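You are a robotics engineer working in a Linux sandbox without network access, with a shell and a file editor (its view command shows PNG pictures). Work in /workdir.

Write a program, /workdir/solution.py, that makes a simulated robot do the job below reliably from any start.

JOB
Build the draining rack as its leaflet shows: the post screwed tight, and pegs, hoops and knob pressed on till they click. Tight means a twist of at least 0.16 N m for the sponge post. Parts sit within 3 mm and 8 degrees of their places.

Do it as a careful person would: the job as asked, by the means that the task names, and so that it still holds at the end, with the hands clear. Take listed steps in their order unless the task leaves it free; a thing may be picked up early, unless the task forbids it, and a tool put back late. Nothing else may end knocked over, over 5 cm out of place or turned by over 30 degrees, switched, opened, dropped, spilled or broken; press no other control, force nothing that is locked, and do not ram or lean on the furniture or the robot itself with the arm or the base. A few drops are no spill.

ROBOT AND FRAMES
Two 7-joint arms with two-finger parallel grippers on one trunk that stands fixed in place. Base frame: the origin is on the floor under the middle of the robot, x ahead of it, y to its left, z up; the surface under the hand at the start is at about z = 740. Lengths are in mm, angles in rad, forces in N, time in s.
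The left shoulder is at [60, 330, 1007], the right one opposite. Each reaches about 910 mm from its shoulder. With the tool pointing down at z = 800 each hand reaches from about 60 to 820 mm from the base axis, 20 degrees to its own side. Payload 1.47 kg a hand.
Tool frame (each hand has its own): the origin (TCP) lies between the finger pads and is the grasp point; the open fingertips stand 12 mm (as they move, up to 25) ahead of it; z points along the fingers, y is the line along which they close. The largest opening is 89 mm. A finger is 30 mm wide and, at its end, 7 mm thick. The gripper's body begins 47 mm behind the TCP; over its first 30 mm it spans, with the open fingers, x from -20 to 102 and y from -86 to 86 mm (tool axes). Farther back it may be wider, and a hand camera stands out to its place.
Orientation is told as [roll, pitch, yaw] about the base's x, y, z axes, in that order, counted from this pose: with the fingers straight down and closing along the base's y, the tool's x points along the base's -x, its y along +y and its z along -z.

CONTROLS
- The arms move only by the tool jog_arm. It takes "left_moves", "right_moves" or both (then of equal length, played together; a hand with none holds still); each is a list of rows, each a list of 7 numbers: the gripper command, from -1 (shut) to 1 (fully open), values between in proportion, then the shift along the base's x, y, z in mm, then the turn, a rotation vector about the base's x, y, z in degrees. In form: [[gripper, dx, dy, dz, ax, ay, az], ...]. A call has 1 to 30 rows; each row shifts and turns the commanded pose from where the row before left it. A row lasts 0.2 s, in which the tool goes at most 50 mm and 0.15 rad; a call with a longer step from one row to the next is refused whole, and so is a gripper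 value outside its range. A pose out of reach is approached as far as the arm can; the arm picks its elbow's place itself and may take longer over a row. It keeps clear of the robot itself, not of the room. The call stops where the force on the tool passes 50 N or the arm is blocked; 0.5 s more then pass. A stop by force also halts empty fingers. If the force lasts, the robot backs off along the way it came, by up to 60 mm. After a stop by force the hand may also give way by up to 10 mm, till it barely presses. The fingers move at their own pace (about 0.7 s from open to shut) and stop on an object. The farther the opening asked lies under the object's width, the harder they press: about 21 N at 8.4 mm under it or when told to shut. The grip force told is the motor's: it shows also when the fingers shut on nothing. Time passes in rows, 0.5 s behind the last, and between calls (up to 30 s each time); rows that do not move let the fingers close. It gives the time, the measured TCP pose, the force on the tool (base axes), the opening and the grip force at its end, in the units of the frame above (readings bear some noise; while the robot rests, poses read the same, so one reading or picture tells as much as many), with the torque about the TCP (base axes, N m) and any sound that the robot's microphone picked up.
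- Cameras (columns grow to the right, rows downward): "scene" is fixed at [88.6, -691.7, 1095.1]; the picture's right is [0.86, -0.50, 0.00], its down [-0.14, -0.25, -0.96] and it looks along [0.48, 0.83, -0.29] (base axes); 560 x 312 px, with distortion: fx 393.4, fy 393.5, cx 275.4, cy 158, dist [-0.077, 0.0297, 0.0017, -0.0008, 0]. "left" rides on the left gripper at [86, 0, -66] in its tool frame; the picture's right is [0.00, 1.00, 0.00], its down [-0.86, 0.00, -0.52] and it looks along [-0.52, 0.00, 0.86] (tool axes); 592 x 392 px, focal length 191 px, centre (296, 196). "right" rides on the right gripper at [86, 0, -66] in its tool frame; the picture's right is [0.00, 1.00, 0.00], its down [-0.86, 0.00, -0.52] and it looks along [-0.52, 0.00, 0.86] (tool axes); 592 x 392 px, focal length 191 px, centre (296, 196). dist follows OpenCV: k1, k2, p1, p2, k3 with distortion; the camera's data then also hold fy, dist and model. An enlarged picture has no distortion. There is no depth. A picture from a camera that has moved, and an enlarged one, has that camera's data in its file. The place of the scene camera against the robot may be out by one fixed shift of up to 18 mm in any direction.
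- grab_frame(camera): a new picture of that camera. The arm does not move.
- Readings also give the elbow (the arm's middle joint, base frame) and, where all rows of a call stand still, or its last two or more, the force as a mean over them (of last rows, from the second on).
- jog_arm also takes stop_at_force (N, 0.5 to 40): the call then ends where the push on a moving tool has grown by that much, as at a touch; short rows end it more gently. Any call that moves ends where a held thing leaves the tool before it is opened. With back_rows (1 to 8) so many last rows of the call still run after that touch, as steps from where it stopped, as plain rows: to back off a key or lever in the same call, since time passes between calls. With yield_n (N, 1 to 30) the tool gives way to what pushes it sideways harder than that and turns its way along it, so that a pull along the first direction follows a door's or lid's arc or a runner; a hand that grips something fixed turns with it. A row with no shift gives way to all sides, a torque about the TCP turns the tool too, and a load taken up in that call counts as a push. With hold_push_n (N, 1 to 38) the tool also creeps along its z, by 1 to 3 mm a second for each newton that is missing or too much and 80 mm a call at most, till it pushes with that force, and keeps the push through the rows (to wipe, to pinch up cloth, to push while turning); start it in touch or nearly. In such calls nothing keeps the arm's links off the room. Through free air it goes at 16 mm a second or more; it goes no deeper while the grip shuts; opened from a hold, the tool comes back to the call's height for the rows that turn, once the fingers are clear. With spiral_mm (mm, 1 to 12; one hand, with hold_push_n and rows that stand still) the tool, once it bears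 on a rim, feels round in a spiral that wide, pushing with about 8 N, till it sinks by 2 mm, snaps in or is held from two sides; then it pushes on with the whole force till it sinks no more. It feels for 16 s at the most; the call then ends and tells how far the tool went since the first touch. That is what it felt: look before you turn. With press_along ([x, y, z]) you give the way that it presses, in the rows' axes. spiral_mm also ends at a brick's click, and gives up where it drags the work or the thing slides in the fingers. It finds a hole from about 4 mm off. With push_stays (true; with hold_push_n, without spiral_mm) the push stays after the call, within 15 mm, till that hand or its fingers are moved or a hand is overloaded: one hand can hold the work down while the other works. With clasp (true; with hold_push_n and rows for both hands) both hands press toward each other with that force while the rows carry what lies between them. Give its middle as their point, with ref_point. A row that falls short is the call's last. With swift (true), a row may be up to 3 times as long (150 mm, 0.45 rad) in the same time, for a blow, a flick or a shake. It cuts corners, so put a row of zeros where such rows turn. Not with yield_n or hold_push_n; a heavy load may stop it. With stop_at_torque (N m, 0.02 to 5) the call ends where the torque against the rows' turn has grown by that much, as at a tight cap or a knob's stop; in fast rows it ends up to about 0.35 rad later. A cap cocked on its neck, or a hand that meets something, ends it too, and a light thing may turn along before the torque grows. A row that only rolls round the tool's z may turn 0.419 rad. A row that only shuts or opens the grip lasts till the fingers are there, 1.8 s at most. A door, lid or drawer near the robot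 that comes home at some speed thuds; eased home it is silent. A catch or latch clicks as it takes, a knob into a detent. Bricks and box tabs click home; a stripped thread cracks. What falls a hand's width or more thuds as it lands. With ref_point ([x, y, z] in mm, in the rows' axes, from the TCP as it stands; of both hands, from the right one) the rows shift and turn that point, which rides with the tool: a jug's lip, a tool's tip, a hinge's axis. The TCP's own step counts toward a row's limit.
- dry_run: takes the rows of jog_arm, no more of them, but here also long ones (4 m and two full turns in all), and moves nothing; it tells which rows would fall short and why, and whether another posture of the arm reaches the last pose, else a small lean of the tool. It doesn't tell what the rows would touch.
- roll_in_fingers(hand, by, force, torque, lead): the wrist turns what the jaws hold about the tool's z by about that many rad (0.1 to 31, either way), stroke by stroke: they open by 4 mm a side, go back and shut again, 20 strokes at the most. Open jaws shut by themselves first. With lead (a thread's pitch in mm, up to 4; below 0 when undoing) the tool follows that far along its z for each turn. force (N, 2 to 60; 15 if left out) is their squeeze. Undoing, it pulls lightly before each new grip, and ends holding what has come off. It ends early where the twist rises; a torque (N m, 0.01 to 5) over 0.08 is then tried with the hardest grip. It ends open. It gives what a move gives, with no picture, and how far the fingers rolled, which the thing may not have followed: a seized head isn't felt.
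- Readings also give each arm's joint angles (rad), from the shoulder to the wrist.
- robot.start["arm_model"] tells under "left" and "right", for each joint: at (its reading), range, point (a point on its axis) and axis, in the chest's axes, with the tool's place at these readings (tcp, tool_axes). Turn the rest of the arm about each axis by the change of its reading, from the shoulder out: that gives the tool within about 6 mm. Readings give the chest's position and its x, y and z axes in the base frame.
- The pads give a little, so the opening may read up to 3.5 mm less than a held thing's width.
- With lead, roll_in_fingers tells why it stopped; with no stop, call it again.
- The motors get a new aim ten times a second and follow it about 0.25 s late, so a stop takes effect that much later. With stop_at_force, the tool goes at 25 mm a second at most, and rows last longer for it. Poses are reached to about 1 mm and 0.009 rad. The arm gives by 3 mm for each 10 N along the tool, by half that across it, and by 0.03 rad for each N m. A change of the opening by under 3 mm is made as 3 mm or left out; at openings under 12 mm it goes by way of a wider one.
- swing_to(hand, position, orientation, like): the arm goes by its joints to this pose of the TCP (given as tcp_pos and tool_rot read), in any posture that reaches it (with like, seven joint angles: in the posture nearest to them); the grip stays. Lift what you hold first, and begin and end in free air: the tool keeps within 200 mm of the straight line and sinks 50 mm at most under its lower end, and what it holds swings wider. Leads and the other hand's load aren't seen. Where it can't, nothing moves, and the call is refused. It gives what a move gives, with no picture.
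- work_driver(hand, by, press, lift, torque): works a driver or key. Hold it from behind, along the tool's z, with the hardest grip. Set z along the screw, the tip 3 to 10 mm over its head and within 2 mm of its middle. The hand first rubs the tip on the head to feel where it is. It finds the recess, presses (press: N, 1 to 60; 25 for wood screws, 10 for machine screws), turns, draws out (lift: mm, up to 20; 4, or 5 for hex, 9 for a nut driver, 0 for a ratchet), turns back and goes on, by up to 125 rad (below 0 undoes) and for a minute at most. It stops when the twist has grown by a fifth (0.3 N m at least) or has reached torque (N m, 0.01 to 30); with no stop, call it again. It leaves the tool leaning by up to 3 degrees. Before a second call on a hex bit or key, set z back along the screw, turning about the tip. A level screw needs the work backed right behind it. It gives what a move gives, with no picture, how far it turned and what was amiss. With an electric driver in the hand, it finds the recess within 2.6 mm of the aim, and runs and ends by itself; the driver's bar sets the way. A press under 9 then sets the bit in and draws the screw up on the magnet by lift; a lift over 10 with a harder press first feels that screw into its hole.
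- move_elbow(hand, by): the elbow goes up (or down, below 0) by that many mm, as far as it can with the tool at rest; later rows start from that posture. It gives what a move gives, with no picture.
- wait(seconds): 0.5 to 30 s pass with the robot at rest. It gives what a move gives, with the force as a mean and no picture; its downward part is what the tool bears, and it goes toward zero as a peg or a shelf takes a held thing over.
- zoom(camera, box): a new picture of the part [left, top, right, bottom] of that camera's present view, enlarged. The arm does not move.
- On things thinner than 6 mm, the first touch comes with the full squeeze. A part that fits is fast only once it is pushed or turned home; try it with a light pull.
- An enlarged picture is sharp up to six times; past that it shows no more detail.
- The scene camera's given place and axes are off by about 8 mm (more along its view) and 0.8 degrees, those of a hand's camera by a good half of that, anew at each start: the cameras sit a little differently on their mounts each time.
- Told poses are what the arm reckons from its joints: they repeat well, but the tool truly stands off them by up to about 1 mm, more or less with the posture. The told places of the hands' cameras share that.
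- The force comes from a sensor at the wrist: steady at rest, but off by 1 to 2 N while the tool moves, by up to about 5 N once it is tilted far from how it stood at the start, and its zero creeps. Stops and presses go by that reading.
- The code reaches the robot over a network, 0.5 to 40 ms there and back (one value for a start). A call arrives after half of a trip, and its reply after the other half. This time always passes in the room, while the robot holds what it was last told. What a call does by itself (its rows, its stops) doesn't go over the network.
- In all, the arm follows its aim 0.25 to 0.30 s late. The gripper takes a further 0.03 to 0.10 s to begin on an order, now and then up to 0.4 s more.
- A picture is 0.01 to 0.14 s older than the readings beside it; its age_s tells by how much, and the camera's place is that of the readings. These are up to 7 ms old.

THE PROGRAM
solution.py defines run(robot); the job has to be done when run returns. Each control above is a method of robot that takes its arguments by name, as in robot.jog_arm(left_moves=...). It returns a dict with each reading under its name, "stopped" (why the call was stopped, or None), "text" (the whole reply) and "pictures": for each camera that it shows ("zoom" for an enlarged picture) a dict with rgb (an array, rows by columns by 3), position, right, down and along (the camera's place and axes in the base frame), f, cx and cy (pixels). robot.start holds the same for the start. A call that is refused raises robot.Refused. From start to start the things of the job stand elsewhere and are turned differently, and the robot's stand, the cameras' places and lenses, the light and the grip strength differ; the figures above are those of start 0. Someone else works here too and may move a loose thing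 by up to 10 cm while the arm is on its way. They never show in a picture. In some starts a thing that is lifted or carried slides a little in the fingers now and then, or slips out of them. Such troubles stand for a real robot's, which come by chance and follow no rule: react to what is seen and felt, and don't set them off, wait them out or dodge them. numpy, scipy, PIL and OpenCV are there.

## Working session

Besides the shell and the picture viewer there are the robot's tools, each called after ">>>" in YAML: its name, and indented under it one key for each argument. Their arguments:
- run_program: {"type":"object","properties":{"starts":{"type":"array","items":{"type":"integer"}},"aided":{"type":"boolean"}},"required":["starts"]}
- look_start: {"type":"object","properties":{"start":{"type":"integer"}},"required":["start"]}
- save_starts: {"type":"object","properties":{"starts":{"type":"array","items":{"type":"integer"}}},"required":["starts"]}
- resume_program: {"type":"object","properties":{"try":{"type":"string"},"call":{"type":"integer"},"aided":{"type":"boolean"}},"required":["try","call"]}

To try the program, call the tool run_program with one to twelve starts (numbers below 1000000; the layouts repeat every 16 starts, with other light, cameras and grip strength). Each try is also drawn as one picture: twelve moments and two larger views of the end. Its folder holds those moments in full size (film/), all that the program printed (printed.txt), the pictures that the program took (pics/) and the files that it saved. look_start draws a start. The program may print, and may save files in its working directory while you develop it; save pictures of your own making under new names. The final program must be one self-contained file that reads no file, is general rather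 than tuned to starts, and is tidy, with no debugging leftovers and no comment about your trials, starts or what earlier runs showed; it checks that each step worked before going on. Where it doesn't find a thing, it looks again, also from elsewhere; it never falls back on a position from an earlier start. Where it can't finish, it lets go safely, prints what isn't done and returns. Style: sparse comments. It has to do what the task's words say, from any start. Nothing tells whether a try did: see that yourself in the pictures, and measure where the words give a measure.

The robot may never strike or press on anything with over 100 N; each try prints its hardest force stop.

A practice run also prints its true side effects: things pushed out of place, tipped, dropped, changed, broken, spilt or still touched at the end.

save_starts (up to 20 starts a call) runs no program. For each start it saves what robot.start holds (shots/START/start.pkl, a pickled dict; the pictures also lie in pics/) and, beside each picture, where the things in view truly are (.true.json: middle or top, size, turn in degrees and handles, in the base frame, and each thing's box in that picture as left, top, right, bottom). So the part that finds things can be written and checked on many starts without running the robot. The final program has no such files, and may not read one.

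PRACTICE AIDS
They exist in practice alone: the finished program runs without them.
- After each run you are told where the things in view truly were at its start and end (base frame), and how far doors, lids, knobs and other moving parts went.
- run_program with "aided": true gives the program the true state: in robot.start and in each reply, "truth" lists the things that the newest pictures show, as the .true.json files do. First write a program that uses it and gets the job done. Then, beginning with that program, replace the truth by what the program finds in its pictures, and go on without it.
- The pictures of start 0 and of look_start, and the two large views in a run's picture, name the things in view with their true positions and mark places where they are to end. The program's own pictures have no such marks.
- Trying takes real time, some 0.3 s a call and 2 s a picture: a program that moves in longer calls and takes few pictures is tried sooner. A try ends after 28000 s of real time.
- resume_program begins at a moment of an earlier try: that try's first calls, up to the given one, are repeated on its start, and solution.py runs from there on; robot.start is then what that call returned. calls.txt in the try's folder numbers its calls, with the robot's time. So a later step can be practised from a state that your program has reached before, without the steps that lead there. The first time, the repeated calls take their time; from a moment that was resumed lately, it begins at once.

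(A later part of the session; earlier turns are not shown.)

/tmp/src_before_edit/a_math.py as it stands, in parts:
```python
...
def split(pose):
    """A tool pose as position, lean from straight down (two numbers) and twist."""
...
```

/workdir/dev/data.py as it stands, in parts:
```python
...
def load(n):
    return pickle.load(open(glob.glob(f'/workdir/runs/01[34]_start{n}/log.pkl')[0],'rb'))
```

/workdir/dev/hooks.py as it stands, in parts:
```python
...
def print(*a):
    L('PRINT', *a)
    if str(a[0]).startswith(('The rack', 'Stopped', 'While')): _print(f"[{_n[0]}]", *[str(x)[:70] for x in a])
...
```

```bash
cd /workdir; ls runs/044_start134 runs/044_start134/film; ls runs/044_start134/pics | wc -l; grep -n "left the tool\|thud" runs/044_start134/calls.txt | head; sed -n 1,3p runs/044_start134/calls.txt | cut -c1-300; cat dev/lg.sh; cat dev/mkres.py; cat dev/res.py | head -40
```

```text
runs/044_start134:
calls.txt
film
film.png
pics
printed.txt
solution.py

runs/044_start134/film:
00_0s.png
01_83s.png
02_131s.png
03_252s.png
04_385s.png
05_649s.png
06_809s.png
07_1118s.png
08_1390s.png
09_1914s.png
10_2236s.png
11_2491s.png
1018
1 5.6 s jog_arm
2 6.7 s wait
3 6.7 s grab_frame
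#!/bin/bash
# lg.sh RUN FROM TO [grep -v pattern]: the log between two calls
awk -F'[][ ]' -v a=$2 -v b=$3 '$2>=a && $2<=b' /workdir/runs/$1*/log.txt | grep -Ev "${4:-stock|stop_at_f=7 .*w [0-9.]+ +$}" | sed -E 's/^\[([0-9]+) [0-9]+\]/\1/; s/  */ /g; s/\[ /[/g; s/ \]/]/g; s/\. / /g; s/\.\]/]/g; s/ \((left|right) hand\)//; s/stop_at_f=/f/' | cut -c1-${W:-150}
"""mkres.py RUN CALL [last step]: writes dev/res.py, which goes on from the state saved at that call"""
import sys,glob,pickle,base64,zlib
run=glob.glob(f'/workdir/runs/{sys.argv[1]}*')[0]; S=[]
with open(run+'/states.pkl','rb') as f:
    while True:
        try: S.append(pickle.load(f))
        except EOFError: break
s=[s for s in S if s['call']<=int(sys.argv[2])][-1]; last=int(sys.argv[3]) if len(sys.argv)>3 else 17
print(run.split('/')[-1],'call',s['call'],'step',s['step'])
open('/workdir/dev/res.py','w').write(f'''
def dev_run(robot):
    import base64, zlib
    S = _pk.loads(zlib.decompress(base64.b64decode({base64.b64encode(zlib.compress(pickle.dumps(s)))!r})))
    class R:
        Refused = robot.Refused
        def __getattr__(s, n): return getattr(robot, n)
    r = R(); r.start = dict(robot.start); K = {{k.name: k for k in KIT}}
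    r.start['pictures'] = {{side: dict(rgb=np.zeros((392, 592, 3)), f=S['model'][side][5]) for side in ('left', 'right')}}
    j = Job(r); _n[0] = S['call']
    for a in j.arms:
        a.zero, a.limits, a.pivots, a.axes, a.tool, _ = S['model'][a.side]; a.__dict__.update(S['arms'][a.side])
        if S['busy'] == a.side: j.busy = a
    j.base, j.leaflet, j.area, j.bounds, j.clutter = S['base'], Part(LEAFLET, S['leaflet']), S['area'], S['bounds'], cv2.imdecode(S['clutter'], 0)
    j.loose = [Part(K[n], p, a) for (n, p), a in zip(S['loose'], S['astray'])]
    j.fitted, j.tight = [STEPS[i] for i in S['fitted']], S.get('tight', S['step'] > 12)
    if 'fast' in S: j.arms[0].clicks = sum(STEPS[i].click for i in S['fast'])
    j.lost = S['lost'] and Part(K[S['lost'][0]], S['lost'][1])
    try:
        for seat in STEPS[S['step']:{last}+1]: j.do(seat)
    except Trouble as t: print('Stopped', t)
    j.let_go()
''')

def dev_run(robot):
    import base64, zlib
    S = _pk.loads(zlib.decompress(base64.b64decode(b'eJzteglYU9e2PyqIgiKRSQWvafTKIIIUBRThBAmmyiBCiUwyBCIJhARIGAQRhYsGCGpreGAtIPUSSwNimJEhoIG2XAsqMk+KRS4zWEQUlbfPSaLX8aq333vv/33/Y7+ec/Zae63fWnuttdcO55h0Sra5FHJFc7TY0kRvBonDVqWFBgYd1vP0oYeQ9AJDqUyKd0iI92EOe5lnCMmHTmMwQ0J9mJyzHLYMwslhy9J8RSxnOdZS8RzLBUTOSY4DR8t6gbW0tfQJDlmGLePLPBxEgictPGTCSWCJ6IvYC3Zy7Ozs9s6DC/mftRSTQ0ywPFbebXxpxn6TgLHnwPT8/AQkJb48i6ruFK+LxzJF4wK8mE9CP/83Q7ffMyZevkuu57BwIGfDAs8Ti1RPYt+kv35NQhwAgy1LJXkfopKYHLI0WRa2jLz0dbtQAKlkxpsylm0fakMRWNg3JUueXkitExxZv7/mfQiQG/ojkcpQ6XSwdgfBKir4hDKppJDDaCLJO4AU8lnYf8fOomXPnHgv9nTTnbneFMqfgv0Eh71CAtmXEkbx/TeYcylWx1F9E1DwqSOygeMlL1c6wUD65tTOY9gQ0TiUJ+aT0Gc3HOiNag/5szDLBVG9mSQ0mU4P+iDccFsKvv1akWDo0Gpz6YFXgbl/2kZ2b3IcVjwOSfgkdNXohy0H+oLfgjMvDuRPg0vW/xDGF0u6zILQyVDd8d6BTfOvMFoaWJeXT/4NKx6HJHwSeqLBYOdFB+p7MHyqSz+MMZfhZZ/2ey2kI112+0z+K4zOsli5X3VPYMXjkIRPQncs+vttw9LQ9/oRua37czC6DsafUvFsEVzJOLBRqD3+EuPgIlZgQD8LKx6HJHwSutc3V3gTV2nvxfhpfmTL+oQGoYNIfh+Oy0O/xl3klwtkLs3e1VrcAk0VnT18Zvk4tDxmB88pLxr7hdPDZcF9WdDuW0Z8z+3jkN9+1bj8wTsC+7jDGcHWu2qGdAYb02+9WofqBV/g122tEPxR9BDr/l8fjxXgRDMpH84hyZw3pRg/2rGyds8R7JuyJU+GizQi+m2c34Plk+Pz68/BiLZY1Spr/H6M8l/Fyy7s8qz538TYpuEqa4M99l6MZdkoOSNK+Hsw/M9gTL/PthzY+X6MpeXN2JMqjD8JI1ueEUSn+ZHAjsQgf1Zsrh/a5HUzJva9eK8oVtr/+iO55k/Cu4wYEsogo8neAPSH98/M4eq4b4YmoMjTjgvY4wUvE7ihz+VJ5aVorHgckvBJ6KPZw/bC4IC3AH9mkZIOoNGJn+VZ7a9at1drxmDfFCx5svRbF3nZxOUtoK/xfXokBNEZH24ET65+FHZjWxWk+4Q8ECR7BwqcPOe2UXdcENtNaUc1xmM78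Jbt09BFyDff2PmY77gg5Xa5lF1/s2DRkW8f9lCDa4IDT8nzhK8qqs7DVv6e2mpB6DcRM/4/fSxeEnuxN+jQQTMOmsGE1y9AO0RhMkm+MM1aCqBfSGLLMCl+ZCYngS1NhS20Y0uT6VRf+O4dQvJ+h8VK1gsRi3dtWSDucv8Sj/0vqOZn/b5JgaRzlHSIkq5M0n1J2h5JeyNpMSSthGQ7l2zbkq1TskUewW2YXzQcg32olcVPTXfDsqc6Y29+cRy7dNEupdm/BmDvPPHKXD0Tg31SvNCfJNhdc4Lt4/J8OAqL1ri8/25/GFayZUi2Bkl5XiYuw5JSKCl5krIjKS+StJakryRrJNkhCU5JEIYbrlm/0+RvWOLRA17b9EJqkG59MZEeSvNlvMO3C+ORWFJcFXI7f313GBYLezUoApn2fm5kEfROYe+u0yCfOXkMK0kxYigDnM6kqaRDTHALpIeROGQb5KQXBJ8WPhTMDmnG4ZuXdb1MKnLb5i2HpcYglkX1hhS00RvJNfnWeUvCL3kXyxMseHpmvWUe/qOCmb3Yh0RjhnwYqGTChwW+EvyxfIOzG/e3TOz+OKAy4RRfJpmDx+rcgK/f2DJBIRQfEgcPtcmZBV1sk2NLg8RjcFhsaUYAKZyDl8wHK0EFqYrH6oreQ+Fl8/GmUjnWN+EEDGRwwHqRL8OLJsNgetN8P88ZenqW5tMzb4y/4mvgDd5s9Xn8HucAvpq0VV8sbPo3zpM4IxBE94dLpVLuyulcsGdoaU7X6/z9MKSC8Scn/fOw4K++lguuhC3G9sz45x9NPyxYUHn0fgvg22S1RNvyhj2kGNq02cRoMVY2YIHBhonDkMHZquV6G+0Ft7+8OXUH8C26csgOf31Fzcfh9A2hHPowzl/qG1IWAP7fRs5r2Ma4CUZsu2qrCOsFUltVZKMOTAvSHtpdMDnhBrnzTn/1HOiXP3Uh884uM0hqsKJAKuwMtJqFq39kth5SoW+OzcebCU5SW/QWwf4sGjjKd7n3Vta8G2c4mcJ8VxIsAi8K7IWHtr76PYW88l2/piz7kqBtOeOubhmdO71LJNMbxKEviDvTQ8gFUo1K8QlgcKwXhLJlQpAdAQ68Xz8r2rYg0SZ40xrJkzja3mM94PO6qVXytP6jvEO++SGEsyHm6o/BunQf8dlwEUOApFNKy89hSAI3/XYXwqIF2Ivbiuy1IIKg5c6BX2YA35a8+j88UkkCWxVm9KTsU8EK4Rcj6uokyA33WyE/gwRNPYionAJ8tm7kzjP/2ID9KIRtH0KokW+iC3dPekuyk9RlvQRbGk4xhaeMBVJYV6MvylqgDWvup+xQ8IKO4c9WvQB8qldLblff3A3dZZ1xuRf7HEKZf7UPHW4M7dvYNGjRultwNkLx6ULYh5N2OweutXycD3vfHVsDIHLqr+2wrLXaYFm5YxaJHPIQHksQ2U0etl4YGspeAroEXwrND6lUbFkGkx4URIL7hwVMEF9UH0P4Yi+DNyFPpk+QJ9h64PYDj42XQmolHrsaYTHEY9leiGASe7mIm06neobQmQi74BtyyBW08Hs89HBDj/6azGp8jezGoYg7z6dJ7JUIuw+dxvT2YXoeoof4ID+F4aHyc/D1HV7wQBTmeKhZpIvEVkDmIFpCgkPF/JzIe/jLylF4KEc8ESoV1W8SewXC7xdCCfKUFHtJ7qBEoihw6y3W/qrAi4j+dAqNiQbNOZUksh7653ZnRaJtMx7qP/qkC3NzAC+4CusGAKC5gs0KBOnVeMGTI2Ow1XhoaDFs8wU8dgE1yTLl+GISWw4RS6IS6eEib/ofQ/ThsWSs+OEsGoEHvInk8+vOZ4hcja85tlO8CqexYucriNn/1fuQF9H29lTOM7yAfJZZ6X/0Kb5mKViDsF+KSGwlEf8H3A/9Kn6QeAW4UzTpdf8LMsr2j8T/pQwPSR5eTVAUTXhtAQirEbHslWJh714BMfXtJQDhdD77/td4wUBDTdxKWhpe0L9sz1WPbRAeuwgoBwjwgtZfiuCFwkOPRObiBc2w/U+6SGx5kdxXa1Dj9ERkZk3YlOgBe7ZSvAYKPmQSgwkfIihMCp2G8EsQvnIU9nSE2Fw5Eb93hAgsgndSzP5y3kvvvC7tTb7XyW/xkUhsPTia0IiHGGjQfdDD0d5oZmgIDe0NWlUmmkkmoeF40GSgI9H0Q6IQUp7KmRukJuEFIxPpcMSS2PqIRz5ZjnkY7GR8jYJo0SW5FkjypqH/JZp+QagO/5LMLddOu2s9uv4yON6Y8cpSoTivBXxYxP5R+NTjHUCicdhSHLYKKQz+7TkEgKUw0BQaGhQ0HzLHfxs43rA3f6lnbIRmUgJJDFM0hQkO2MAwoEQX7RMBHnzRPoeBIYDCQNPDaa8mGW7/jEnGWz910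lpxuUVgAwMM0FqiNSCDGdocdizsccQjaDrtpfvRPsjvBL5o4mE00BIY6kOG7+GwRrgvMEU4feiBgUAKYINPC2gaEE+lkBgSQUAdWEYqhUbShScf8g4BKw5OyvDLS0V+oH6wZcgk7xBf0NgyaN5BHNhQk8/yjsl/6p2t/xe9s9lQz9DwM9yxfcvnhOWXnzzJ4HNWy0DP+NMnGept+XR4X+pt++S4gDVt+9RJGm8HE1I1/w/FUihIMSYpiGO9iC3rQw1lMt/1U6DtljWic0Oowb/+HfbIu/4Ou2vLGimpBHs7/HK5NXKgki7f8xXOQUpq4VMpqQXfLoFra6npjotSUqsf78FZfB2xYKx2HSebclVzdMRl5MRydSPpDdIbwKWMXFs1Vq1aRdYwuTlpYWlpWVNz967X/eOxx48fPxG7aLmMzFL4WrBgqf7OyTh6VUB+z5S+IY/35Q8Yw5nog5YBeAp5TGt53trsrOKLW4vCOCdaT92+2bl/javp3v9P/F8klhn2tTs//7G4qe/dM7oLCtV0zWkBxbMHRnOJUwb7qBqVtzqjV9M6OuRV15UWuz7bFEbgz6ZpGin0kseql7WN2l+umDxqyiv4TnVdoWXHedV1D1McCI65Hv5j5v+GemDUXqstvSLwZIEOT1t1otQya3Sz6gSj/5xDQ21sDHlsfPnHcCjLkZwI/MiRn9bKDTgE3YsOk8serZtuDNTM2JRtP8ONcS4KazuxKUwuHshwrgptUYgP0S6bNDeNd5ghRg6WKDWlOGhFNUO6rhUB16Exe5gv1aOiyDLLXiGWYQwGBm67labP7tXmxKUdfWgXEB4we2nt3ix7wsDtgNQwLeUGi6BxLhhwjxwpUfLUjg9RbN7XSxmjLZ8vstTm7HJJsc7XACDjC9SCET7lBp3esrEVe7M0hNO33fJ68u5lhmnFO2jxQoZS4tJ3ZdnPYBp7RFPr1EufW8B6PSJ5xRXbnjUrZNvvzcptyE6dAfbsysqNNb7claW8V1s2v2dGNlu5wcNGv+pWZ8+aF5STDlrZMETrKFPAaE+oVW8DpmRz4tpoc3EOciR9bipYPxik094szi5t3q6OuV/9L9lrxQO1AW2BKcj8/G4glmo/Q3zaoT7mTKWOWm3pOX0vswQ4w0GL5KQVBbmMKctl22vxIsau5jnIAQjDKV0vLnCWAyhQ1MW1ScnJVUu4cwbPmgna8Q4wJ6cqxguAi7+malEZ0oKMkh41BPZ1aqtzChKHNOlFP0/ccQoe6u5Rf0HhAWTANcoNvdAV2CPeSWiPcn9ktCByoIQ+xlm+16Vu+qxx5/3w4Z/KmOMgIKgpDrBFwM+9McRLynuzrljlelyl8ThAfa5H+ZipGynOYUYVIp/uM5xQay6vMHbnO+2FcQBNUfMJ6Qg4fuQQMAjYCeuZoKYs39vh9uyC2dGmSk+bwfHeoN/q63fDngd+4K3j7zfaq61conA0DJiZzSl43BnY53ORk1xQOmsRNZqhTVLhmbBgiy53tLdrITYBo9cbNezWjr/WWttE69TJ5jjMeFSMRVE5BfsRcD2G2blEFVmD9Iqo65vVszlrxbrygCp1EAYuz0dLkgFA0qP6wD5YF/9xYWbxz+PnHAj8xLiI++bLSqkchzAtJGKOFnVqZVOBYtKjwi4gIJvTol4afdrBqKG+t+lo618q/IAbdRT6k+e2VP68G5AdCPnRSQVPb9USOrSylY0I0NwZJZ78uodme7OoY8//mTfTbubYoEOYsOGXQdcBaARIZynAt5aaAmB5+zwqXLGdf3Xyi76Lyg2tvad7/UUWPWpUTpozPMKtLi2OHMljjPGjDumn9V+LVjd37OtyrXrUWg5EF6rZBN+r/k/KX0+hUhQqqanuZqeZKV+NP+u+LK/noqOshY1BtMKJ1vFbOXFobpq57HW/gIBisudlvwYPjcrr8SeNj5SUEJJmBiK5o3W1pu4REdcnvC5p2CSdnmvcvd0k/F7yDOmjSFVdIEDVBs1Ho7LhdD88Ujzz14+lmnXBIR+VX9VkaKqpla1hM9i7o63afV8ul/LUfdljKhzSo1Uz5k2j31/ghGxJjxpxnwsx43/HHWIYdPPSd4E06YgaKBm0SwGPLcx7ecauFdbXqzrBuDan6gAtavxruLbYqvVGXiyu2IpMgctPKm2uIQFk/WhdeSkoDXrLH4NyAJer4eyu6pAfQKxHBY+/EgayxIEAVQxt0gTZ5kBofn0SHJ7c/O8Bz14X20GJJiShgKrMnukUJRCY2ryhvNJef2Qakp9AmZ9x9AAOcDX4g/goFWkD2QFn/NOOwL5NsMTNvSbhl9+QOFMFsHNa+pMZg/Aksy44pfZujxgqmQAMnJb4Ur3K5s6Da8Y74BQF+4d1afQlUCZy9SpD76W3jt8OmiiRg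wN/qn6usibBoaG3v9sUiHIDy6UDJIFiPPHHQk3ghSTGxPcBoHQKzuc5zOgdaZcHat10Qcm//K6h/3wPn/m1urCwMHJkonqZZUDmqKmpKa/0xfg/thTNLM3o6tzBL0w0eRzuGZtVvG+yu7U1Id1JWC6YW7ksLzp20C6QGpjSojzV0GQeDubeLXdUd3MjbbOqfFjY1DNZYcL/TnXM4ElnToGVNkiXzKqwmJL2ThOWE06oE0YgqfATnUeXC5KUeJRbfzmbn67jxikAudQR8NgvKS85ztkKl0v0cyKgeKy63qCJMFBWcj0CTte12QUGcqxRSXXq+d1V+Ryn0aqafbF+hMHLcpjYsq9XjffYwfUnYIw/25mTlxyiTeRH3E+peJxSkFilNrtn8sZwt5MFTjFVDs4TuJi6RmlUh/kHXHRPdNZVbd43fvuxAoblRwjOGrVS5Cc6aXCsP4+zJJR4SQMnLHK2gco3zbfI8zIn7wwvJKmghB4d5y/LxbK8ysJNkboccPp6W4ndKCeOlaaaNKQZPiCI9H6klOF68EIuJrZ9U1Szk4UiatljGo8q4q5jXAqzA9XbYDNAcZQXU/q0j+A5ZyyrpoAh0u+jWc4yKJyiBW5Ld0Vewf69HVF5ZqpN6Z3bAUQEzZO8Fz3DMW7RY30a7iYsVlVyHJqoAiZIo2pBkDbsLp8mROlmdHRG+jvN9BdbCQMEvZlrhf6DDrjRQPdEdOwSjN1aHA5XuVv4ieyTpu0uKS3xM7NHRoS18eHchKFr+eEP2hLRGJbm5SRWGgbTm3gv/EqhDk9+bOpJa0Kc/ISNUnO858SNfBWwZPvc1VAGVrhKFcuA8AtHSCoTusSJdM+RfXbPXIG9mrREFri8yGMKnPzc/nSr0ao/Ap7/muC5KXZJv9AWBV+gSn+T18JUFLTGTKX0Ad9GClgsNIZIHjtFzePGzRa/SMp/pooSts5Z4aRRKBDSyTGPhXQl/tQXKGCC8Gan3/0+s6kuHPXIV4COMiiaOTdLD8uYDcQYmW+IBepXuc7ZPDM23ffMCKW+bqUFmAQSRbWxOwVNS2K1q7vO6X5fvsmiWxXFNy6acTFhHADguKyqrOKma+cqVuIUja1Gl+dFL27sTkfHsqyDW4DGuzd6lmJYZcoHxIQlmCUYGpC07PtyU2A3rtuoaGa1CSMcw0LHovt/AqJqzlUogdWURomnpKABaUksogbQVkrD4aEII1iNIABLBBhWISI3WUhbIPRleWZpAlcZ9fC/wnJhlqxi2T8O8LzuX4bpcLwYiEpEe6dzleHz2lA/her61vDLSWIOWNAncHS6HbnPNYzqM3l0zRbFm08wzNQTqUWzRKWnvrW1t1/dOL1jrj5HjZbo/Hzf90+YKLEcpByVlBiVGBkRLtFMC58aNwX2MB/8ZJipEws7DNggLmD1rfX1w3cC/QjzD8rzzje6hz5wtFIUGS0ueQBMu6vZlLlf9dSNnORXLKiPZ/Fob5ewzN+7k6NpRIsckk1tPPKd2JVo4GxpfSoV1E9qXkZE5nzQ8B0ldeOq6ThrP3NbsDjIGsBGqRnBRpUQ9lU2xZiEDickn/d4Wuvkd7QCrBpRBWb7VC6jGbseZcgk1N/PRwUVNXg0qCfTXYeksl9PJthxtC4UmCAN1/L45DzwL7nK0bhuhV16Z4ezlbC3fJ37Y83UvS5WHGuLbuWo4IPAbbU3OzUjvH0CwD8feuQDh0loZ7j/oBAQmPfwbaAJnDFSwDQ47Sfw1UrrPNy3vfJO+/mMcuVnK+DSFKxoseXg7K1Q0GmCcsQKcQJlvS6QrwYH8Lf5sJeoucTviN+p6o+ZlTJiNWcwsazwo8xm+ba6xtqvCVPBwQfdE8ECPyyGMSc72TjaNPdnVw2G2U0KPXCKU42naZH3rrZvT2vQMde7nGQNoi6hmu9EcONRUAa2+RqVVwprc5xs+IltHuWBfvqXwSYV4ljpCcwEfvuBTk1pafV3xdk0b5LVH6UG+as45vYXH6B1dSTxjBR+6FaeUBtwUARO+2fAgc1GBMfKsBZ5N5I+SO2UPnAO1nza6ZSU3KKcf/DRNUJHEjo2YuCxcVGYbIazlYstL5wW6e+nEsX/rnf2OWgsj2sS9hOah9PPZ3S61Hnkco2PxoByx83tv29nr7dZVSDIKjZ1BAZraqWqJsHS49qdrXayQW7y+YkRqwCIeEOeoR/Bb7wL1I57N4ZvnGs5NweXiNmkZCdOHKU/pnwd4DouAPO2p218kToHnHG3UQNXvtXKBhXDKD3R+pfuc3FaqVyWdj99vBVo2P6HNTExjZi4rjsF6GE8SBUqG9QpQ2WbLANW9OdrCXSJiV6oZuWYxzlgrtBz/1EXoXIthqv9YtxxeZ4ZS/AD8CSPCwSkYbgJMbN5Iq5e/QYnRxsDo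LRZCD0jAFl3b+gQBlJtUY42KEehsmPl9AiYfsyQ55ziaWSFcDraTN3OB3VLqjH3h2c8BJQ2MZFF+a7x+QiQWnPOiRPjBLPBzAa2zeUxPTc7F5n8MWIF5AlhAx2FRNdnmxBeT30MFyDShnGpNvd7Aj9UzF30O5qUwNKGCeA/1tA1fVBqe57fMhTU4YAMGxE45r3U5XnPx1/8M+ehG04yDnQ62qwzRKRcaqCD/QEZA64ysDWIvnGzc2L8tF0g2BmUHHEIwRYgnDawDBBUQDuKwa5iAzAD5rqtdVttm38GBfiYwOu+Dzd5RRIF7DWwJKLBVOOHCdCmUtvSwJTHCWmqKMS3ys396SvUXaOkYgi087QunQklg80YZCm0uXWm60BkSL34+6itumxzvW1za+ucrcFmLtjIKIl1RNcjvwDvzZ4tMA7UsFE3tnVzmzCuKwLbNJirmkSZ+gJeM8GmdTB5X/QvGGKkJiBRXHV7n5wBgTLZl3L6vJEC95K5L8qgSgmFat66WXVCJLPVUODLD528c9JGqNwMRHJBR5X0GIbZF/kgVbdEIePpmYQ0kPAgEJLqiFNHYVVuUSj4fNyc0OI48FPIFpQF8LcaN41bR4zMhPXlVbH8evW5Q8LhnBCn7WksNDBRHlQCokFVE6LUQjh9w7+21cKGR/EZzOE1OKFw0knO399Pd9btL0EkxLGGzrXE5sWlEZrrGx0PpPAwrCWqfJOfTfnOwkA43N2iLHDCBFCkhrwGc0bkSPqsJdyW+Lr+XbqqpXCw08dkUChNUPO4cemXLm/iVKExaQQ11SR5vjO8UWOri0GbyhrSbvAPbmmb6b9gr2e1JY8bDjOk0da4RqH7XGVQAKcyqbhsOCAq2F4rFQhoNk2qi3e2MQYaLtBBUwg6mtr4PGtPU5aTi0qDB5DAKuXKJw1xgRHTyU5gS/zepOxK6FCALF+Ht6tDngua9Famt0EPaPcvZFwE/WpzfW9/grV6k7sKyYlA0k9jpTVubrSFFfw4qBWFEhbxSyP6b9cbHrBySXHqkN+I4TKSGM22wAXj5VXOdUVymP47/rUJg3oy++HfT5SFWw866/aW08hjtWalarw0ggXue9fNJlPd2Wi5+F0d52PTAL460za4I8loN4F7VIOxsVHljArlPhbrAIAQC87pRH6ZP3nMcFJYbyHUAUFI97s02Z09uxtXWaADQCkDR9Y5wTVOiRPXnsQauq2knNE1p4qyqPxaT8bRZgK05dlwL7W0wWLUSsgcWirXNBadxEJ76KTGasNeHgKnID8fnrsKL+1y5/aIe1HSKOH0ygE0qHXdGHB0N1d3G/jJuY7Z0lgr37ceRFCqFjjVowZVg8G2vlqbM8Jdsb1QDsO6uw5GzBrqZn5gPH5HoRpYimeXtEAYcId2wa1dVuMo3J3Pa8OhQ7mqGGUZ4HkF9FkW0lPrMXIkFWDjzInWaq+YYjmwyngcOMGztPXgmfdegJ1ccSoclEMnRYM60IyqjesTwHYdU5ro5CIDig3Yq6ZeUEEr/wySDu5RVgKiKyE3GZT0/AoLd2N4xsXJeRcrxamYtdL7CRaA30xuPtNJGjXfZqEIVAOG9ZNVeY48dOy8j0oUigca1ijp6tJQfxXcZEwuUZ+oAuCergnHEPRz++klM8SrgeQx1KydcDje6dlvrR42pTDOajXcqNnPfc++zSrW734M2s7B2fOeXwJ3zDXqYNJYD2//jHAVJi7Z+EPldDBAWUYfs8IpkviRcZd6y4BI+ccglZf8oEugT95Rh2VOVRcDboxeVTDY1dQm3HgsL0z/bTGpgA9OEO96M1vY52yliEJJD+R1gYp/HGQOi7Uk9mFrIGyFoSkPjcHE3r329ts1R00CKN9CnC6cksoZO/jgbIHeSAxuhl0ozHHCwceDpPNAaLymXR4oiCyWczfIra+OBKqgUKDttwGBbrbS080KhwMAmkOB0PoDsEwxaY2nC0IyOAh2M1blFVg+hgvvYd+oIWxCJti5Lj7s1tkIZA9dzSrGD5Q72YAZiKyGnIJEtGT8a7CkIv71DKLPtjGrt58LGdoKqrDeL01T+72CYdGFoYqcln5YgN8IWotXB4vtVkVsKt+savwZPyzMQ1rFxUtLXOXV4D8F7bGyw13e5RUr+QjQl0QVfbyo9fbnRbKiL1dNKjRXyBdzxyBzDBe3suquYG34XtmR+QFB2n7d0qJOKSyUMzMUceOOwPjuH9eXeD+GUMnj6LBDi9/zPays+Mtky6AzLO1vcPQlNeI7tk+ldp7wpVSNZtzF31sOS2HfpA8U7lwx3viTQJ92cUGl1dK36KTfdUcpJ58KPKMO7TnWueQt+vvwLBLh+VH0IYId9jv4O48spuhTmwjxJzfvGEc+cHhgWoOMT0VhkY+WCs9if0O+L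zUU8QVFifikOSK6ZZiI/rdQ0fs37x9H5JZHiu5DDBF92dmPtOPNa1Iwvdkr5XrKEFTu9Ef0PpP7Lz/1+3ubb/42w2aI+Hu04y+nOwTyFzMPVpeNCNDG365qodyGbg3Tm11HRqFLzZxdD/bcEQT8+Pzm/OiYQGM6bm51Qgu028Sw5+yeSoiSbTz0M68FstfK5K/UGIey0rlS+3IModRvl2tWR9tC5d4edO0cS4HvV+N18Gdy77bjrU8XBb3Biad+f0iHvv1HzFeCaFvR53JlkVjJuJgP8v7SaYtOjiW0FfbfCAMr5n85LpGH+LP4DPbdfnrpLwQfHus3hHz2w+SQRz6QI/sOPtFtirsLVRaGdcU/KBAsNQycb9jLgOoFTWVBF6SwxzKD72G/2ggNbgtLGN78EDqHf+F194n0/7M5gsR0BrPmzRx5cxzx9TkcFrntCa1BYtiGI+LjOonm/cioQd7dxeOLI7B+8H3GWyTH6Ox7x5G71hEssuYMV5Gcgm8+N0egugebQtal9Am0L8XcUmwZeZkjmQufmNvQrwjCuTH+v//wg4CiZ0DIGZqAdgbXRJW39wmg/I7Jn2tHoPUygX8fNdohWJHnm1WwZQjySHctz7/fDf2egnOO/b1T8DWh6TzMP5vXsOwXwD/Mulk9aqQjaL6KMbMl2kM+SmeOaIOcuX/HrwvkiOBjc0QU446CZzlTt2E5iN+1j2Al46/niCEk8ZeYXyAZl8hD/Fhy6lNzJDRU778BRjR9YA==')))
    class R:
        Refused = robot.Refused
        def __getattr__(s, n): return getattr(robot, n)
    r = R(); r.start = dict(robot.start); K = {k.name: k for k in KIT}
    r.start['pictures'] = {side: dict(rgb=np.zeros((392, 592, 3)), f=S['model'][side][5]) for side in ('left', 'right')}
    j = Job(r); _n[0] = S['call']
    for a in j.arms:
        a.zero, a.limits, a.pivots, a.axes, a.tool, _ = S['model'][a.side]; a.__dict__.update(S['arms'][a.side])
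        if S['busy'] == a.side: j.busy = a
    j.base, j.leaflet, j.area, j.bounds, j.clutter = S['base'], Part(LEAFLET, S['leaflet']), S['area'], S['bounds'], cv2.imdecode(S['clutter'], 0)
    j.loose = [Part(K[n], p, a) for (n, p), a in zip(S['loose'], S['astray'])]
    j.fitted, j.tight = [STEPS[i] for i in S['fitted']], S.get('tight', S['step'] > 12)
    if 'fast' in S: j.arms[0].clicks = sum(STEPS[i].click for i in S['fast'])
    j.lost = S['lost'] and Part(K[S['lost'][0]], S['lost'][1])
    try:
        for seat in STEPS[S['step']:3+1]: j.do(seat)
    except Trouble as t: print('Stopped', t)
    j.let_go()
```

View /workdir/runs/044_start134/film.png

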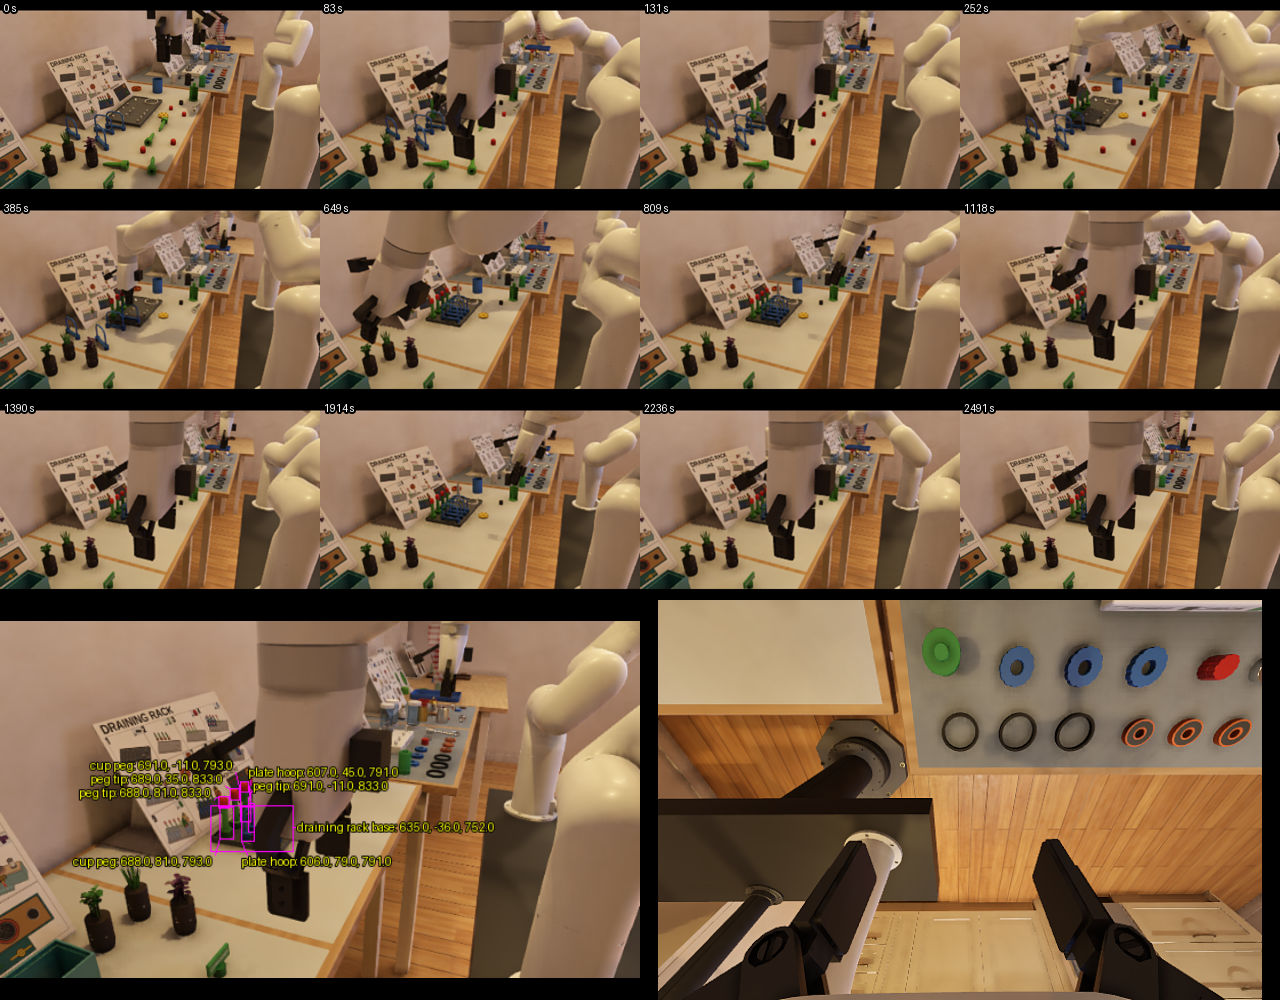

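View /workdir/runs/044_start129/film.png

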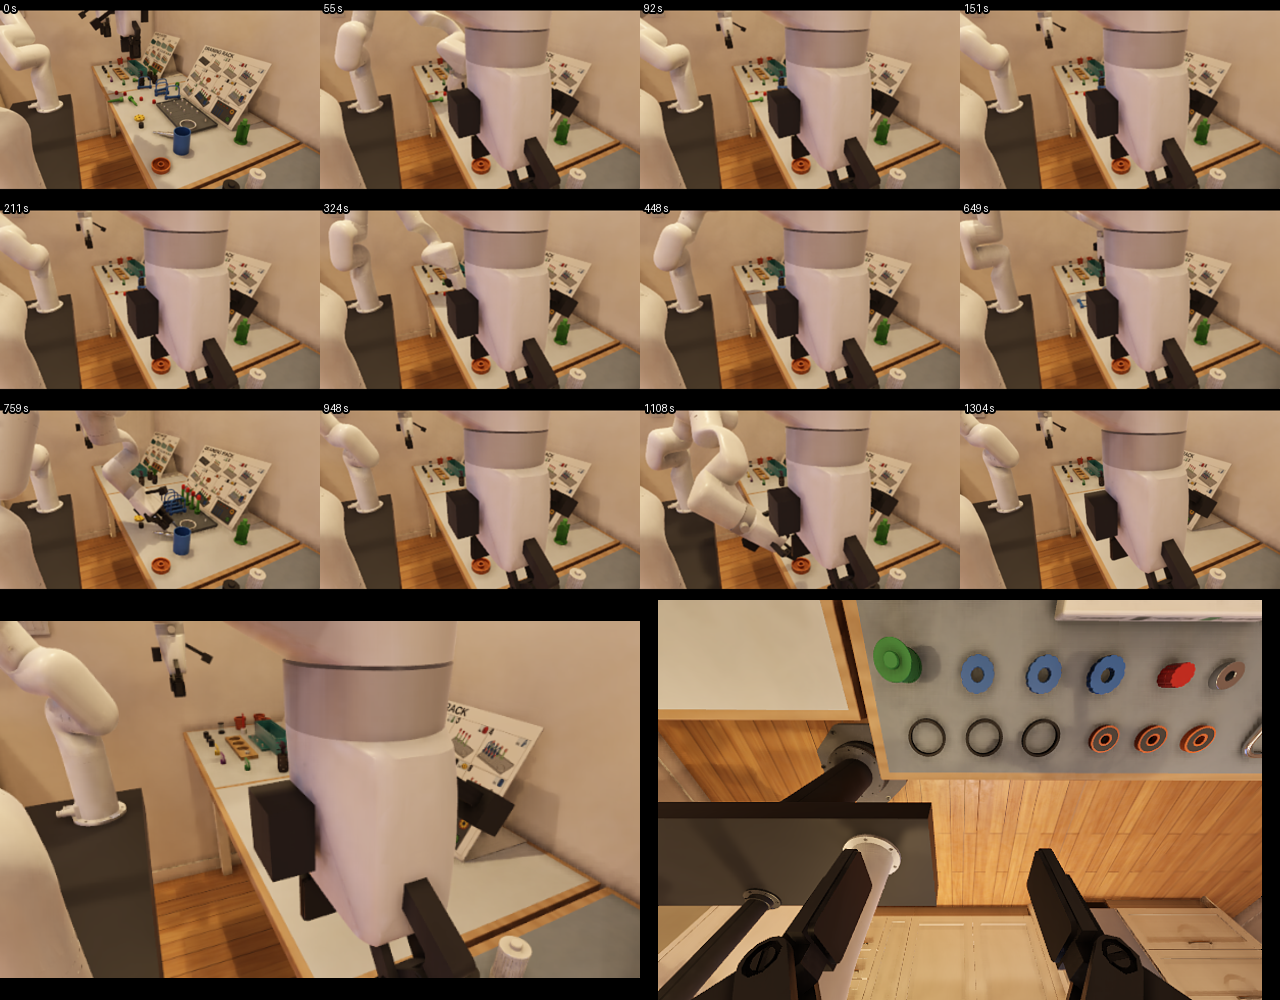

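```bash
cd /workdir && ls runs/044_start134/pics | head -8; ls runs/044_start134/pics | tail -4; cat > dev/last.py <<'E'
"""last.py RUN [starts]: the last pictures of each try (divider check and the four tip checks)"""
import sys,glob,cv2,numpy as np
rows=[]
for d in sorted(glob.glob(f'/workdir/runs/{sys.argv[1]}_start*')):
    n=d.split('start')[-1]
    if len(sys.argv)>2 and n not in sys.argv[2:]: continue
    P=sorted(glob.glob(d+'/pics/*.png'),key=lambda p:int(p.split('/')[-1].split('_')[0]))[-5:]
    ims=[cv2.resize(cv2.imread(p),(300,199)) for p in P]
    cv2.putText(ims[0],n,(3,20),0,0.7,(255,255,0),2)
    rows.append(np.hstack(ims))
for k in range(0,len(rows),6): cv2.imwrite(f'/tmp/last{k//6}.png',np.vstack(rows[k:k+6]))
E
python3 dev/last.py 044
```

```text
000_left.json
000_left.png
000_right.json
000_right.png
000_scene.json
000_scene.png
004_left.json
004_left.png
995_right.json
995_right.png
998_left.json
998_left.png
```

View /tmp/last0.png

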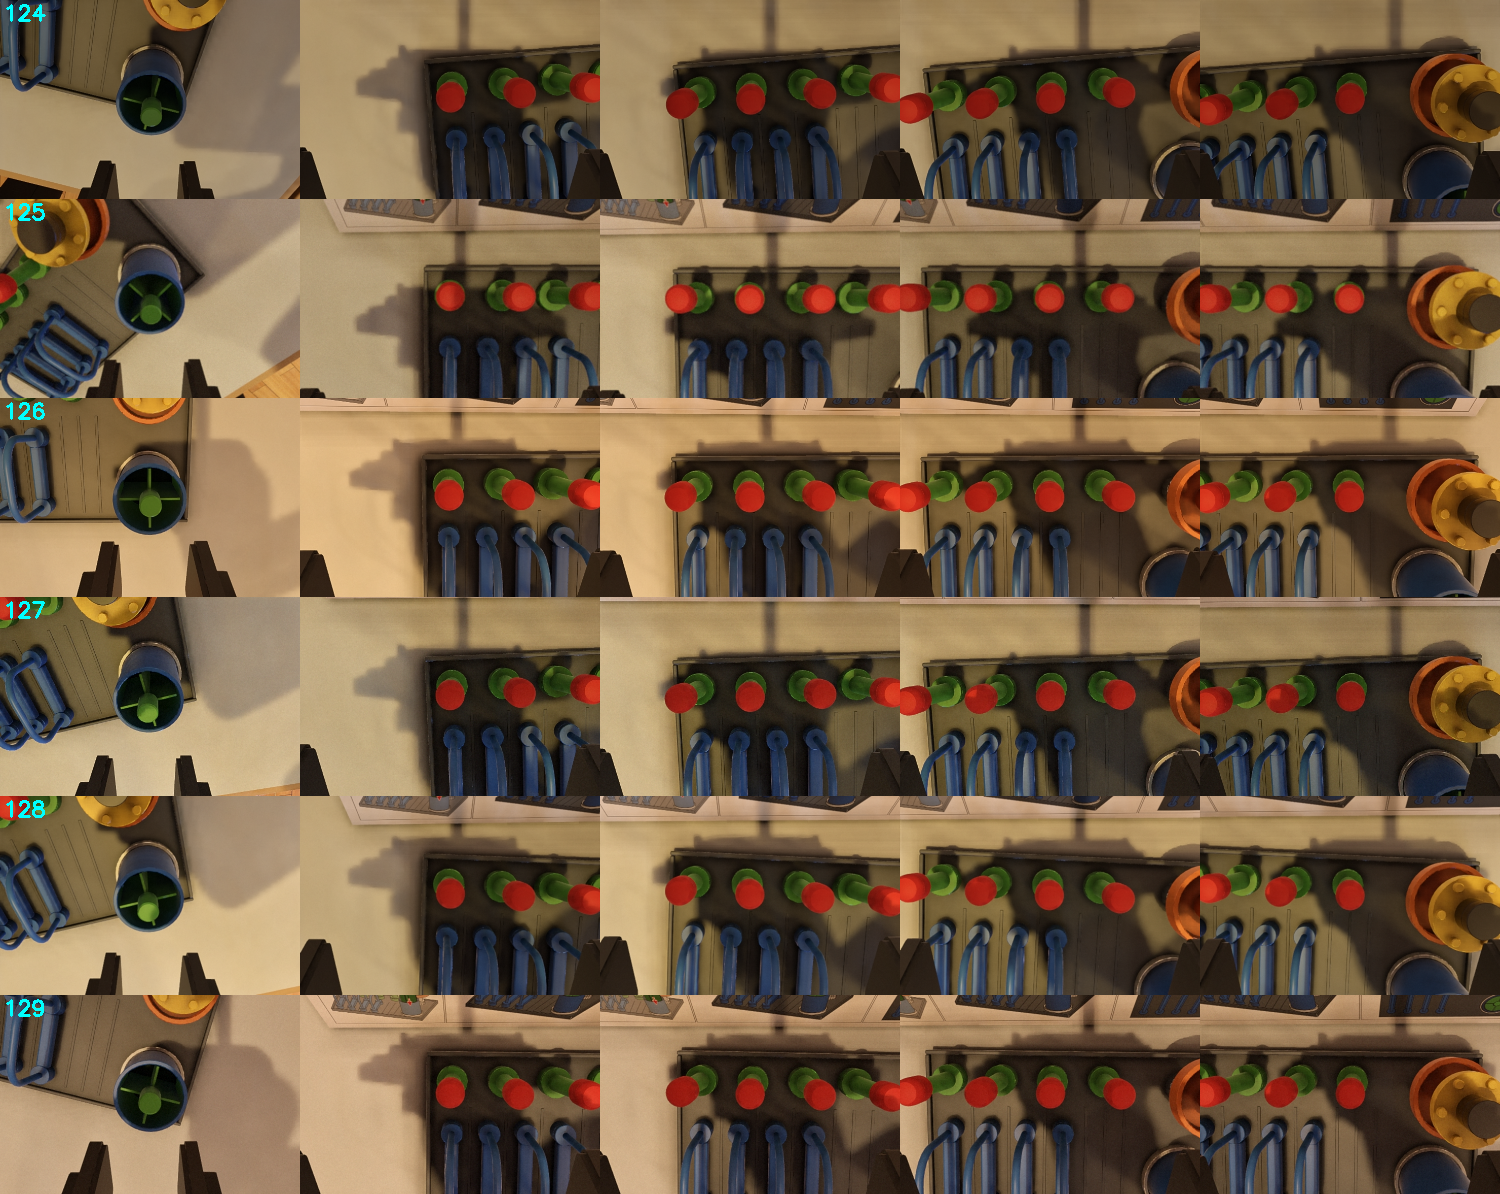

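View /tmp/last1.png

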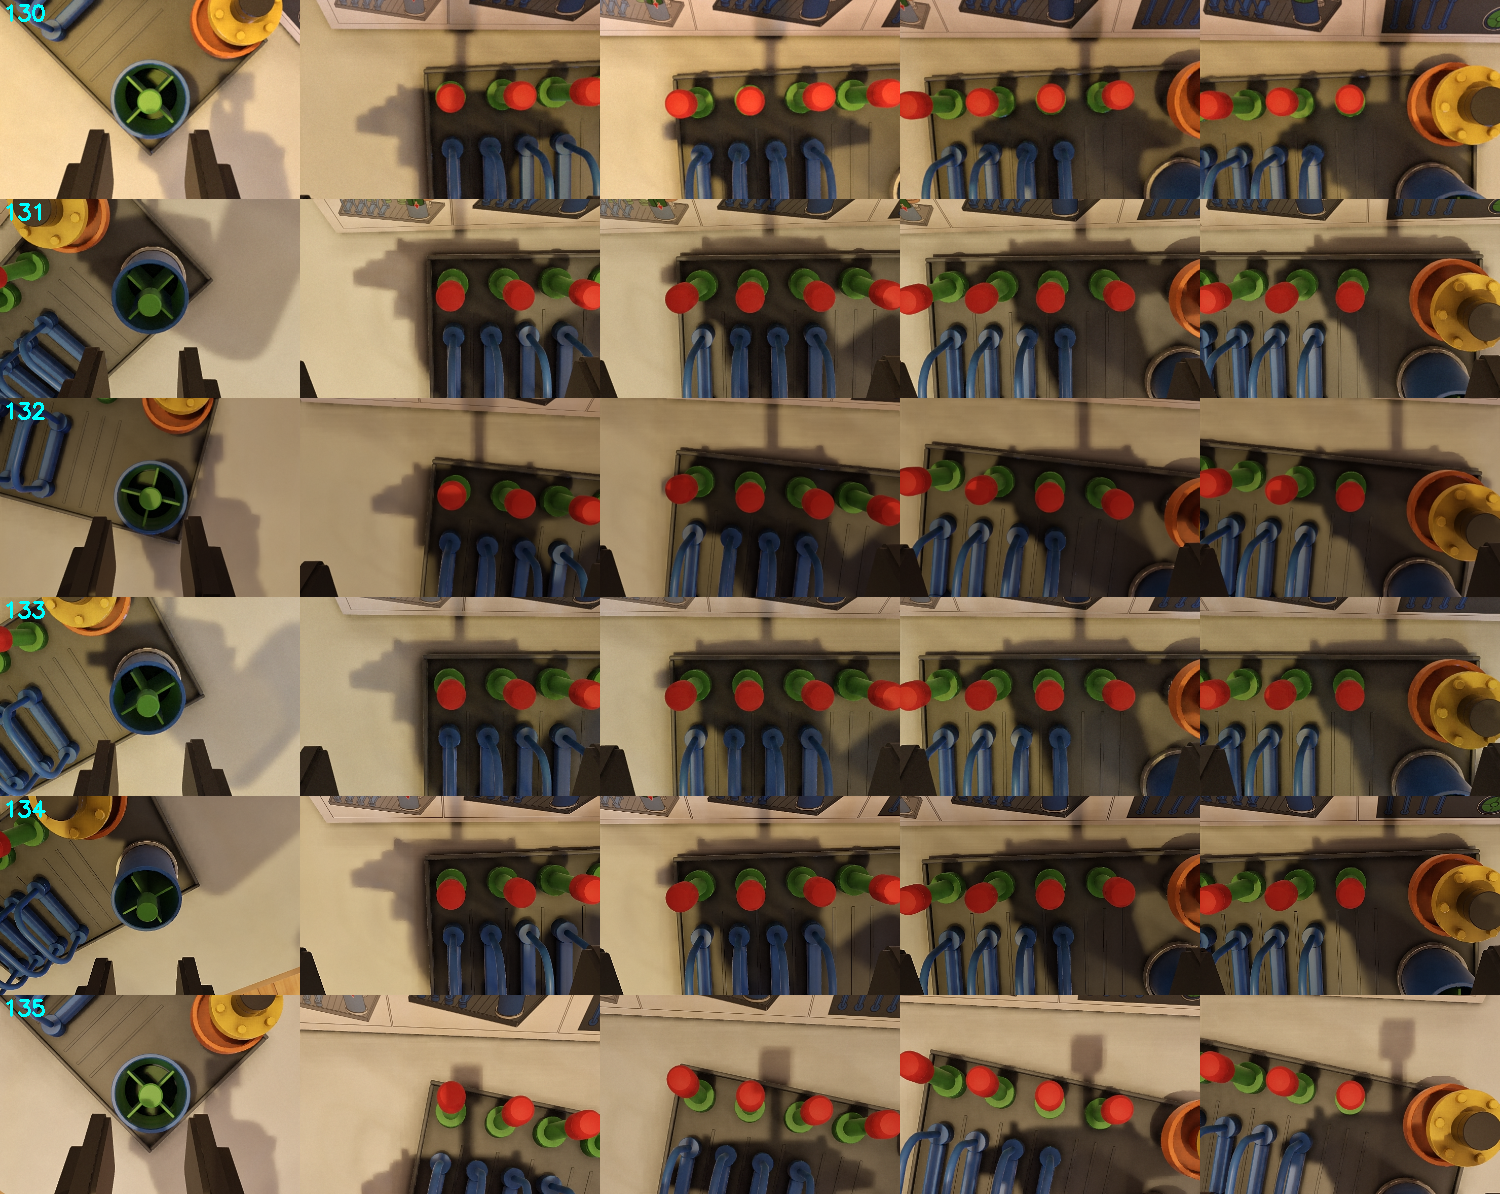

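```bash
cd /workdir && python3 - <<'E'
import glob,json
P=sorted(glob.glob('runs/044_start134/pics/*.json'),key=lambda p:int(p.split('/')[-1].split('_')[0]))
L=[(int(p.split('/')[-1].split('_')[0]),p.split('_')[-1][:-5],json.load(open(p))) for p in P]
print(L[200][2])
for n,c,j in L:
    if 470<n<760: print(n,c,[round(v) for v in j['position']],round(j['f']),end=' | ')
E
sed -n '520,600p' runs/044_start134/calls.txt | tr '\n' ';'
```

```text
{'position': [739.7, -79.8, 1035.7], 'right': [-0.0016, -1.0, -0.0028], 'down': [-0.9938, 0.0013, 0.1114], 'along': [-0.1114, 0.003, -0.9938], 'f': 637.7, 'cx': 136.7, 'cy': 251.0, 'age_s': 0.039}
473 zoom [714, 150, 986] 590 | 483 zoom [704, 47, 1013] 638 | 489 zoom [683, 45, 927] 433 | 510 zoom [683, 47, 988] 402 | 514 zoom [690, 221, 986] 591 | 525 zoom [705, 13, 1012] 638 | 530 zoom [682, 12, 927] 430 | 549 zoom [679, 12, 993] 410 | 553 zoom [765, 251, 1010] 638 | 563 zoom [612, -21, 1030] 638 | 568 zoom [636, -23, 956] 494 | 593 zoom [611, -22, 1022] 458 | 597 zoom [324, -286, 865] 436 | 608 zoom [373, -100, 910] 324 | 622 zoom [505, -100, 975] 624 | 634 right [716, -198, 1036] 191 | 638 right [716, -59, 1036] 191 | 642 right [616, -127, 1037] 191 | 646 zoom [739, -32, 1036] 638 | 651 zoom [740, 109, 1037] 638 | 655 zoom [678, 41, 1034] 638 | 659 zoom [740, 19, 1038] 638 | 663 zoom [728, 146, 1036] 638 | 667 zoom [676, 89, 1036] 638 | 671 zoom [693, -185, 1037] 638 | 675 zoom [694, -46, 1036] 638 | 680 zoom [593, -114, 1036] 638 | 685 left [548, 111, 1071] 191 | 687 right [547, -470, 1070] 191 | 690 left [699, 107, 1081] 191 | 692 right [700, -469, 1082] 191 | 695 left [701, 320, 1080] 191 | 697 right [700, -301, 1080] 191 | 700 left [701, 518, 1082] 191 | 702 right [700, -109, 1081] 191 | 705 left [546, 522, 1070] 191 | 707 right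 [546, -108, 1071] 191 | 711 left [546, 320, 1071] 191 | 713 right [545, -298, 1071] 191 | 718 left [396, 109, 1071] 191 | 720 right [396, -470, 1071] 191 | 723 left [549, 109, 1081] 191 | 725 right [549, -469, 1082] 191 | 728 left [552, 318, 1081] 191 | 730 right [549, -299, 1081] 191 | 734 left [549, 520, 1080] 191 | 736 right [550, -109, 1081] 191 | 739 left [396, 520, 1071] 191 | 741 right [396, -109, 1071] 191 | 744 left [397, 321, 1071] 191 | 746 right [397, -299, 1071] 191 | 751 zoom [740, -218, 1037] 638 | 755 zoom [739, -78, 1036] 638 | 520 466.3 s zoom;521 466.5 s dry_run;522 468.0 s jog_arm;523 471.4 s jog_arm;524 472.6 s wait;525 472.6 s zoom;526 473.3 s jog_arm;527 474.1 s jog_arm;528 475.4 s jog_arm;529 476.2 s jog_arm;530 476.9 s jog_arm;531 477.7 s jog_arm;532 478.4 s jog_arm;533 479.2 s jog_arm;534 479.9 s jog_arm;535 480.9 s jog_arm;536 481.6 s jog_arm;537 482.3 s jog_arm;538 483.2 s jog_arm;539 483.9 s jog_arm;540 484.7 s jog_arm;541 485.6 s jog_arm;542 486.5 s jog_arm;543 487.3 s jog_arm;544 487.3 s dry_run;545 488.0 s jog_arm;546 488.1 s dry_run;547 489.1 s jog_arm;548 490.2 s wait;549 490.3 s zoom;550 493.1 s dry_run;551 497.1 s jog_arm;552 498.2 s wait;553 498.2 s zoom;554 498.3 s dry_run;555 499.4 s jog_arm;556 499.4 s dry_run;557 501.0 s jog_arm;558 502.1 s jog_arm;559 503.3 s jog_arm;560 503.4 s dry_run;561 508.3 s jog_arm;562 509.4 s wait;563 509.4 s zoom;564 511.3 s jog_arm;565 512.8 s jog_arm;566 513.8 s jog_arm;567 514.7 s jog_arm;568 514.7 s dry_run;569 515.9 s jog_arm;570 516.0 s dry_run;571 519.8 s jog_arm;572 523.3 s swing_to;573 523.4 s dry_run;574 526.8 s jog_arm;575 527.9 s wait;576 527.9 s zoom;577 527.9 s dry_run;578 528.8 s jog_arm;579 528.9 s dry_run;580 532.5 s jog_arm;581 533.6 s jog_arm;582 534.6 s jog_arm;583 534.6 s dry_run;584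 537.0 s jog_arm;585 537.2 s dry_run;586 539.3 s jog_arm;587 540.4 s wait;588 540.4 s grab_frame;589 540.5 s dry_run;590 542.6 s jog_arm;591 543.8 s wait;592 543.8 s grab_frame;593 543.8 s dry_run;594 545.7 s jog_arm;595 546.8 s wait;596 546.9 s grab_frame;597 550.0 s dry_run;598 552.1 s jog_arm;599 553.2 s wait;600 553.2 s zoom;
```

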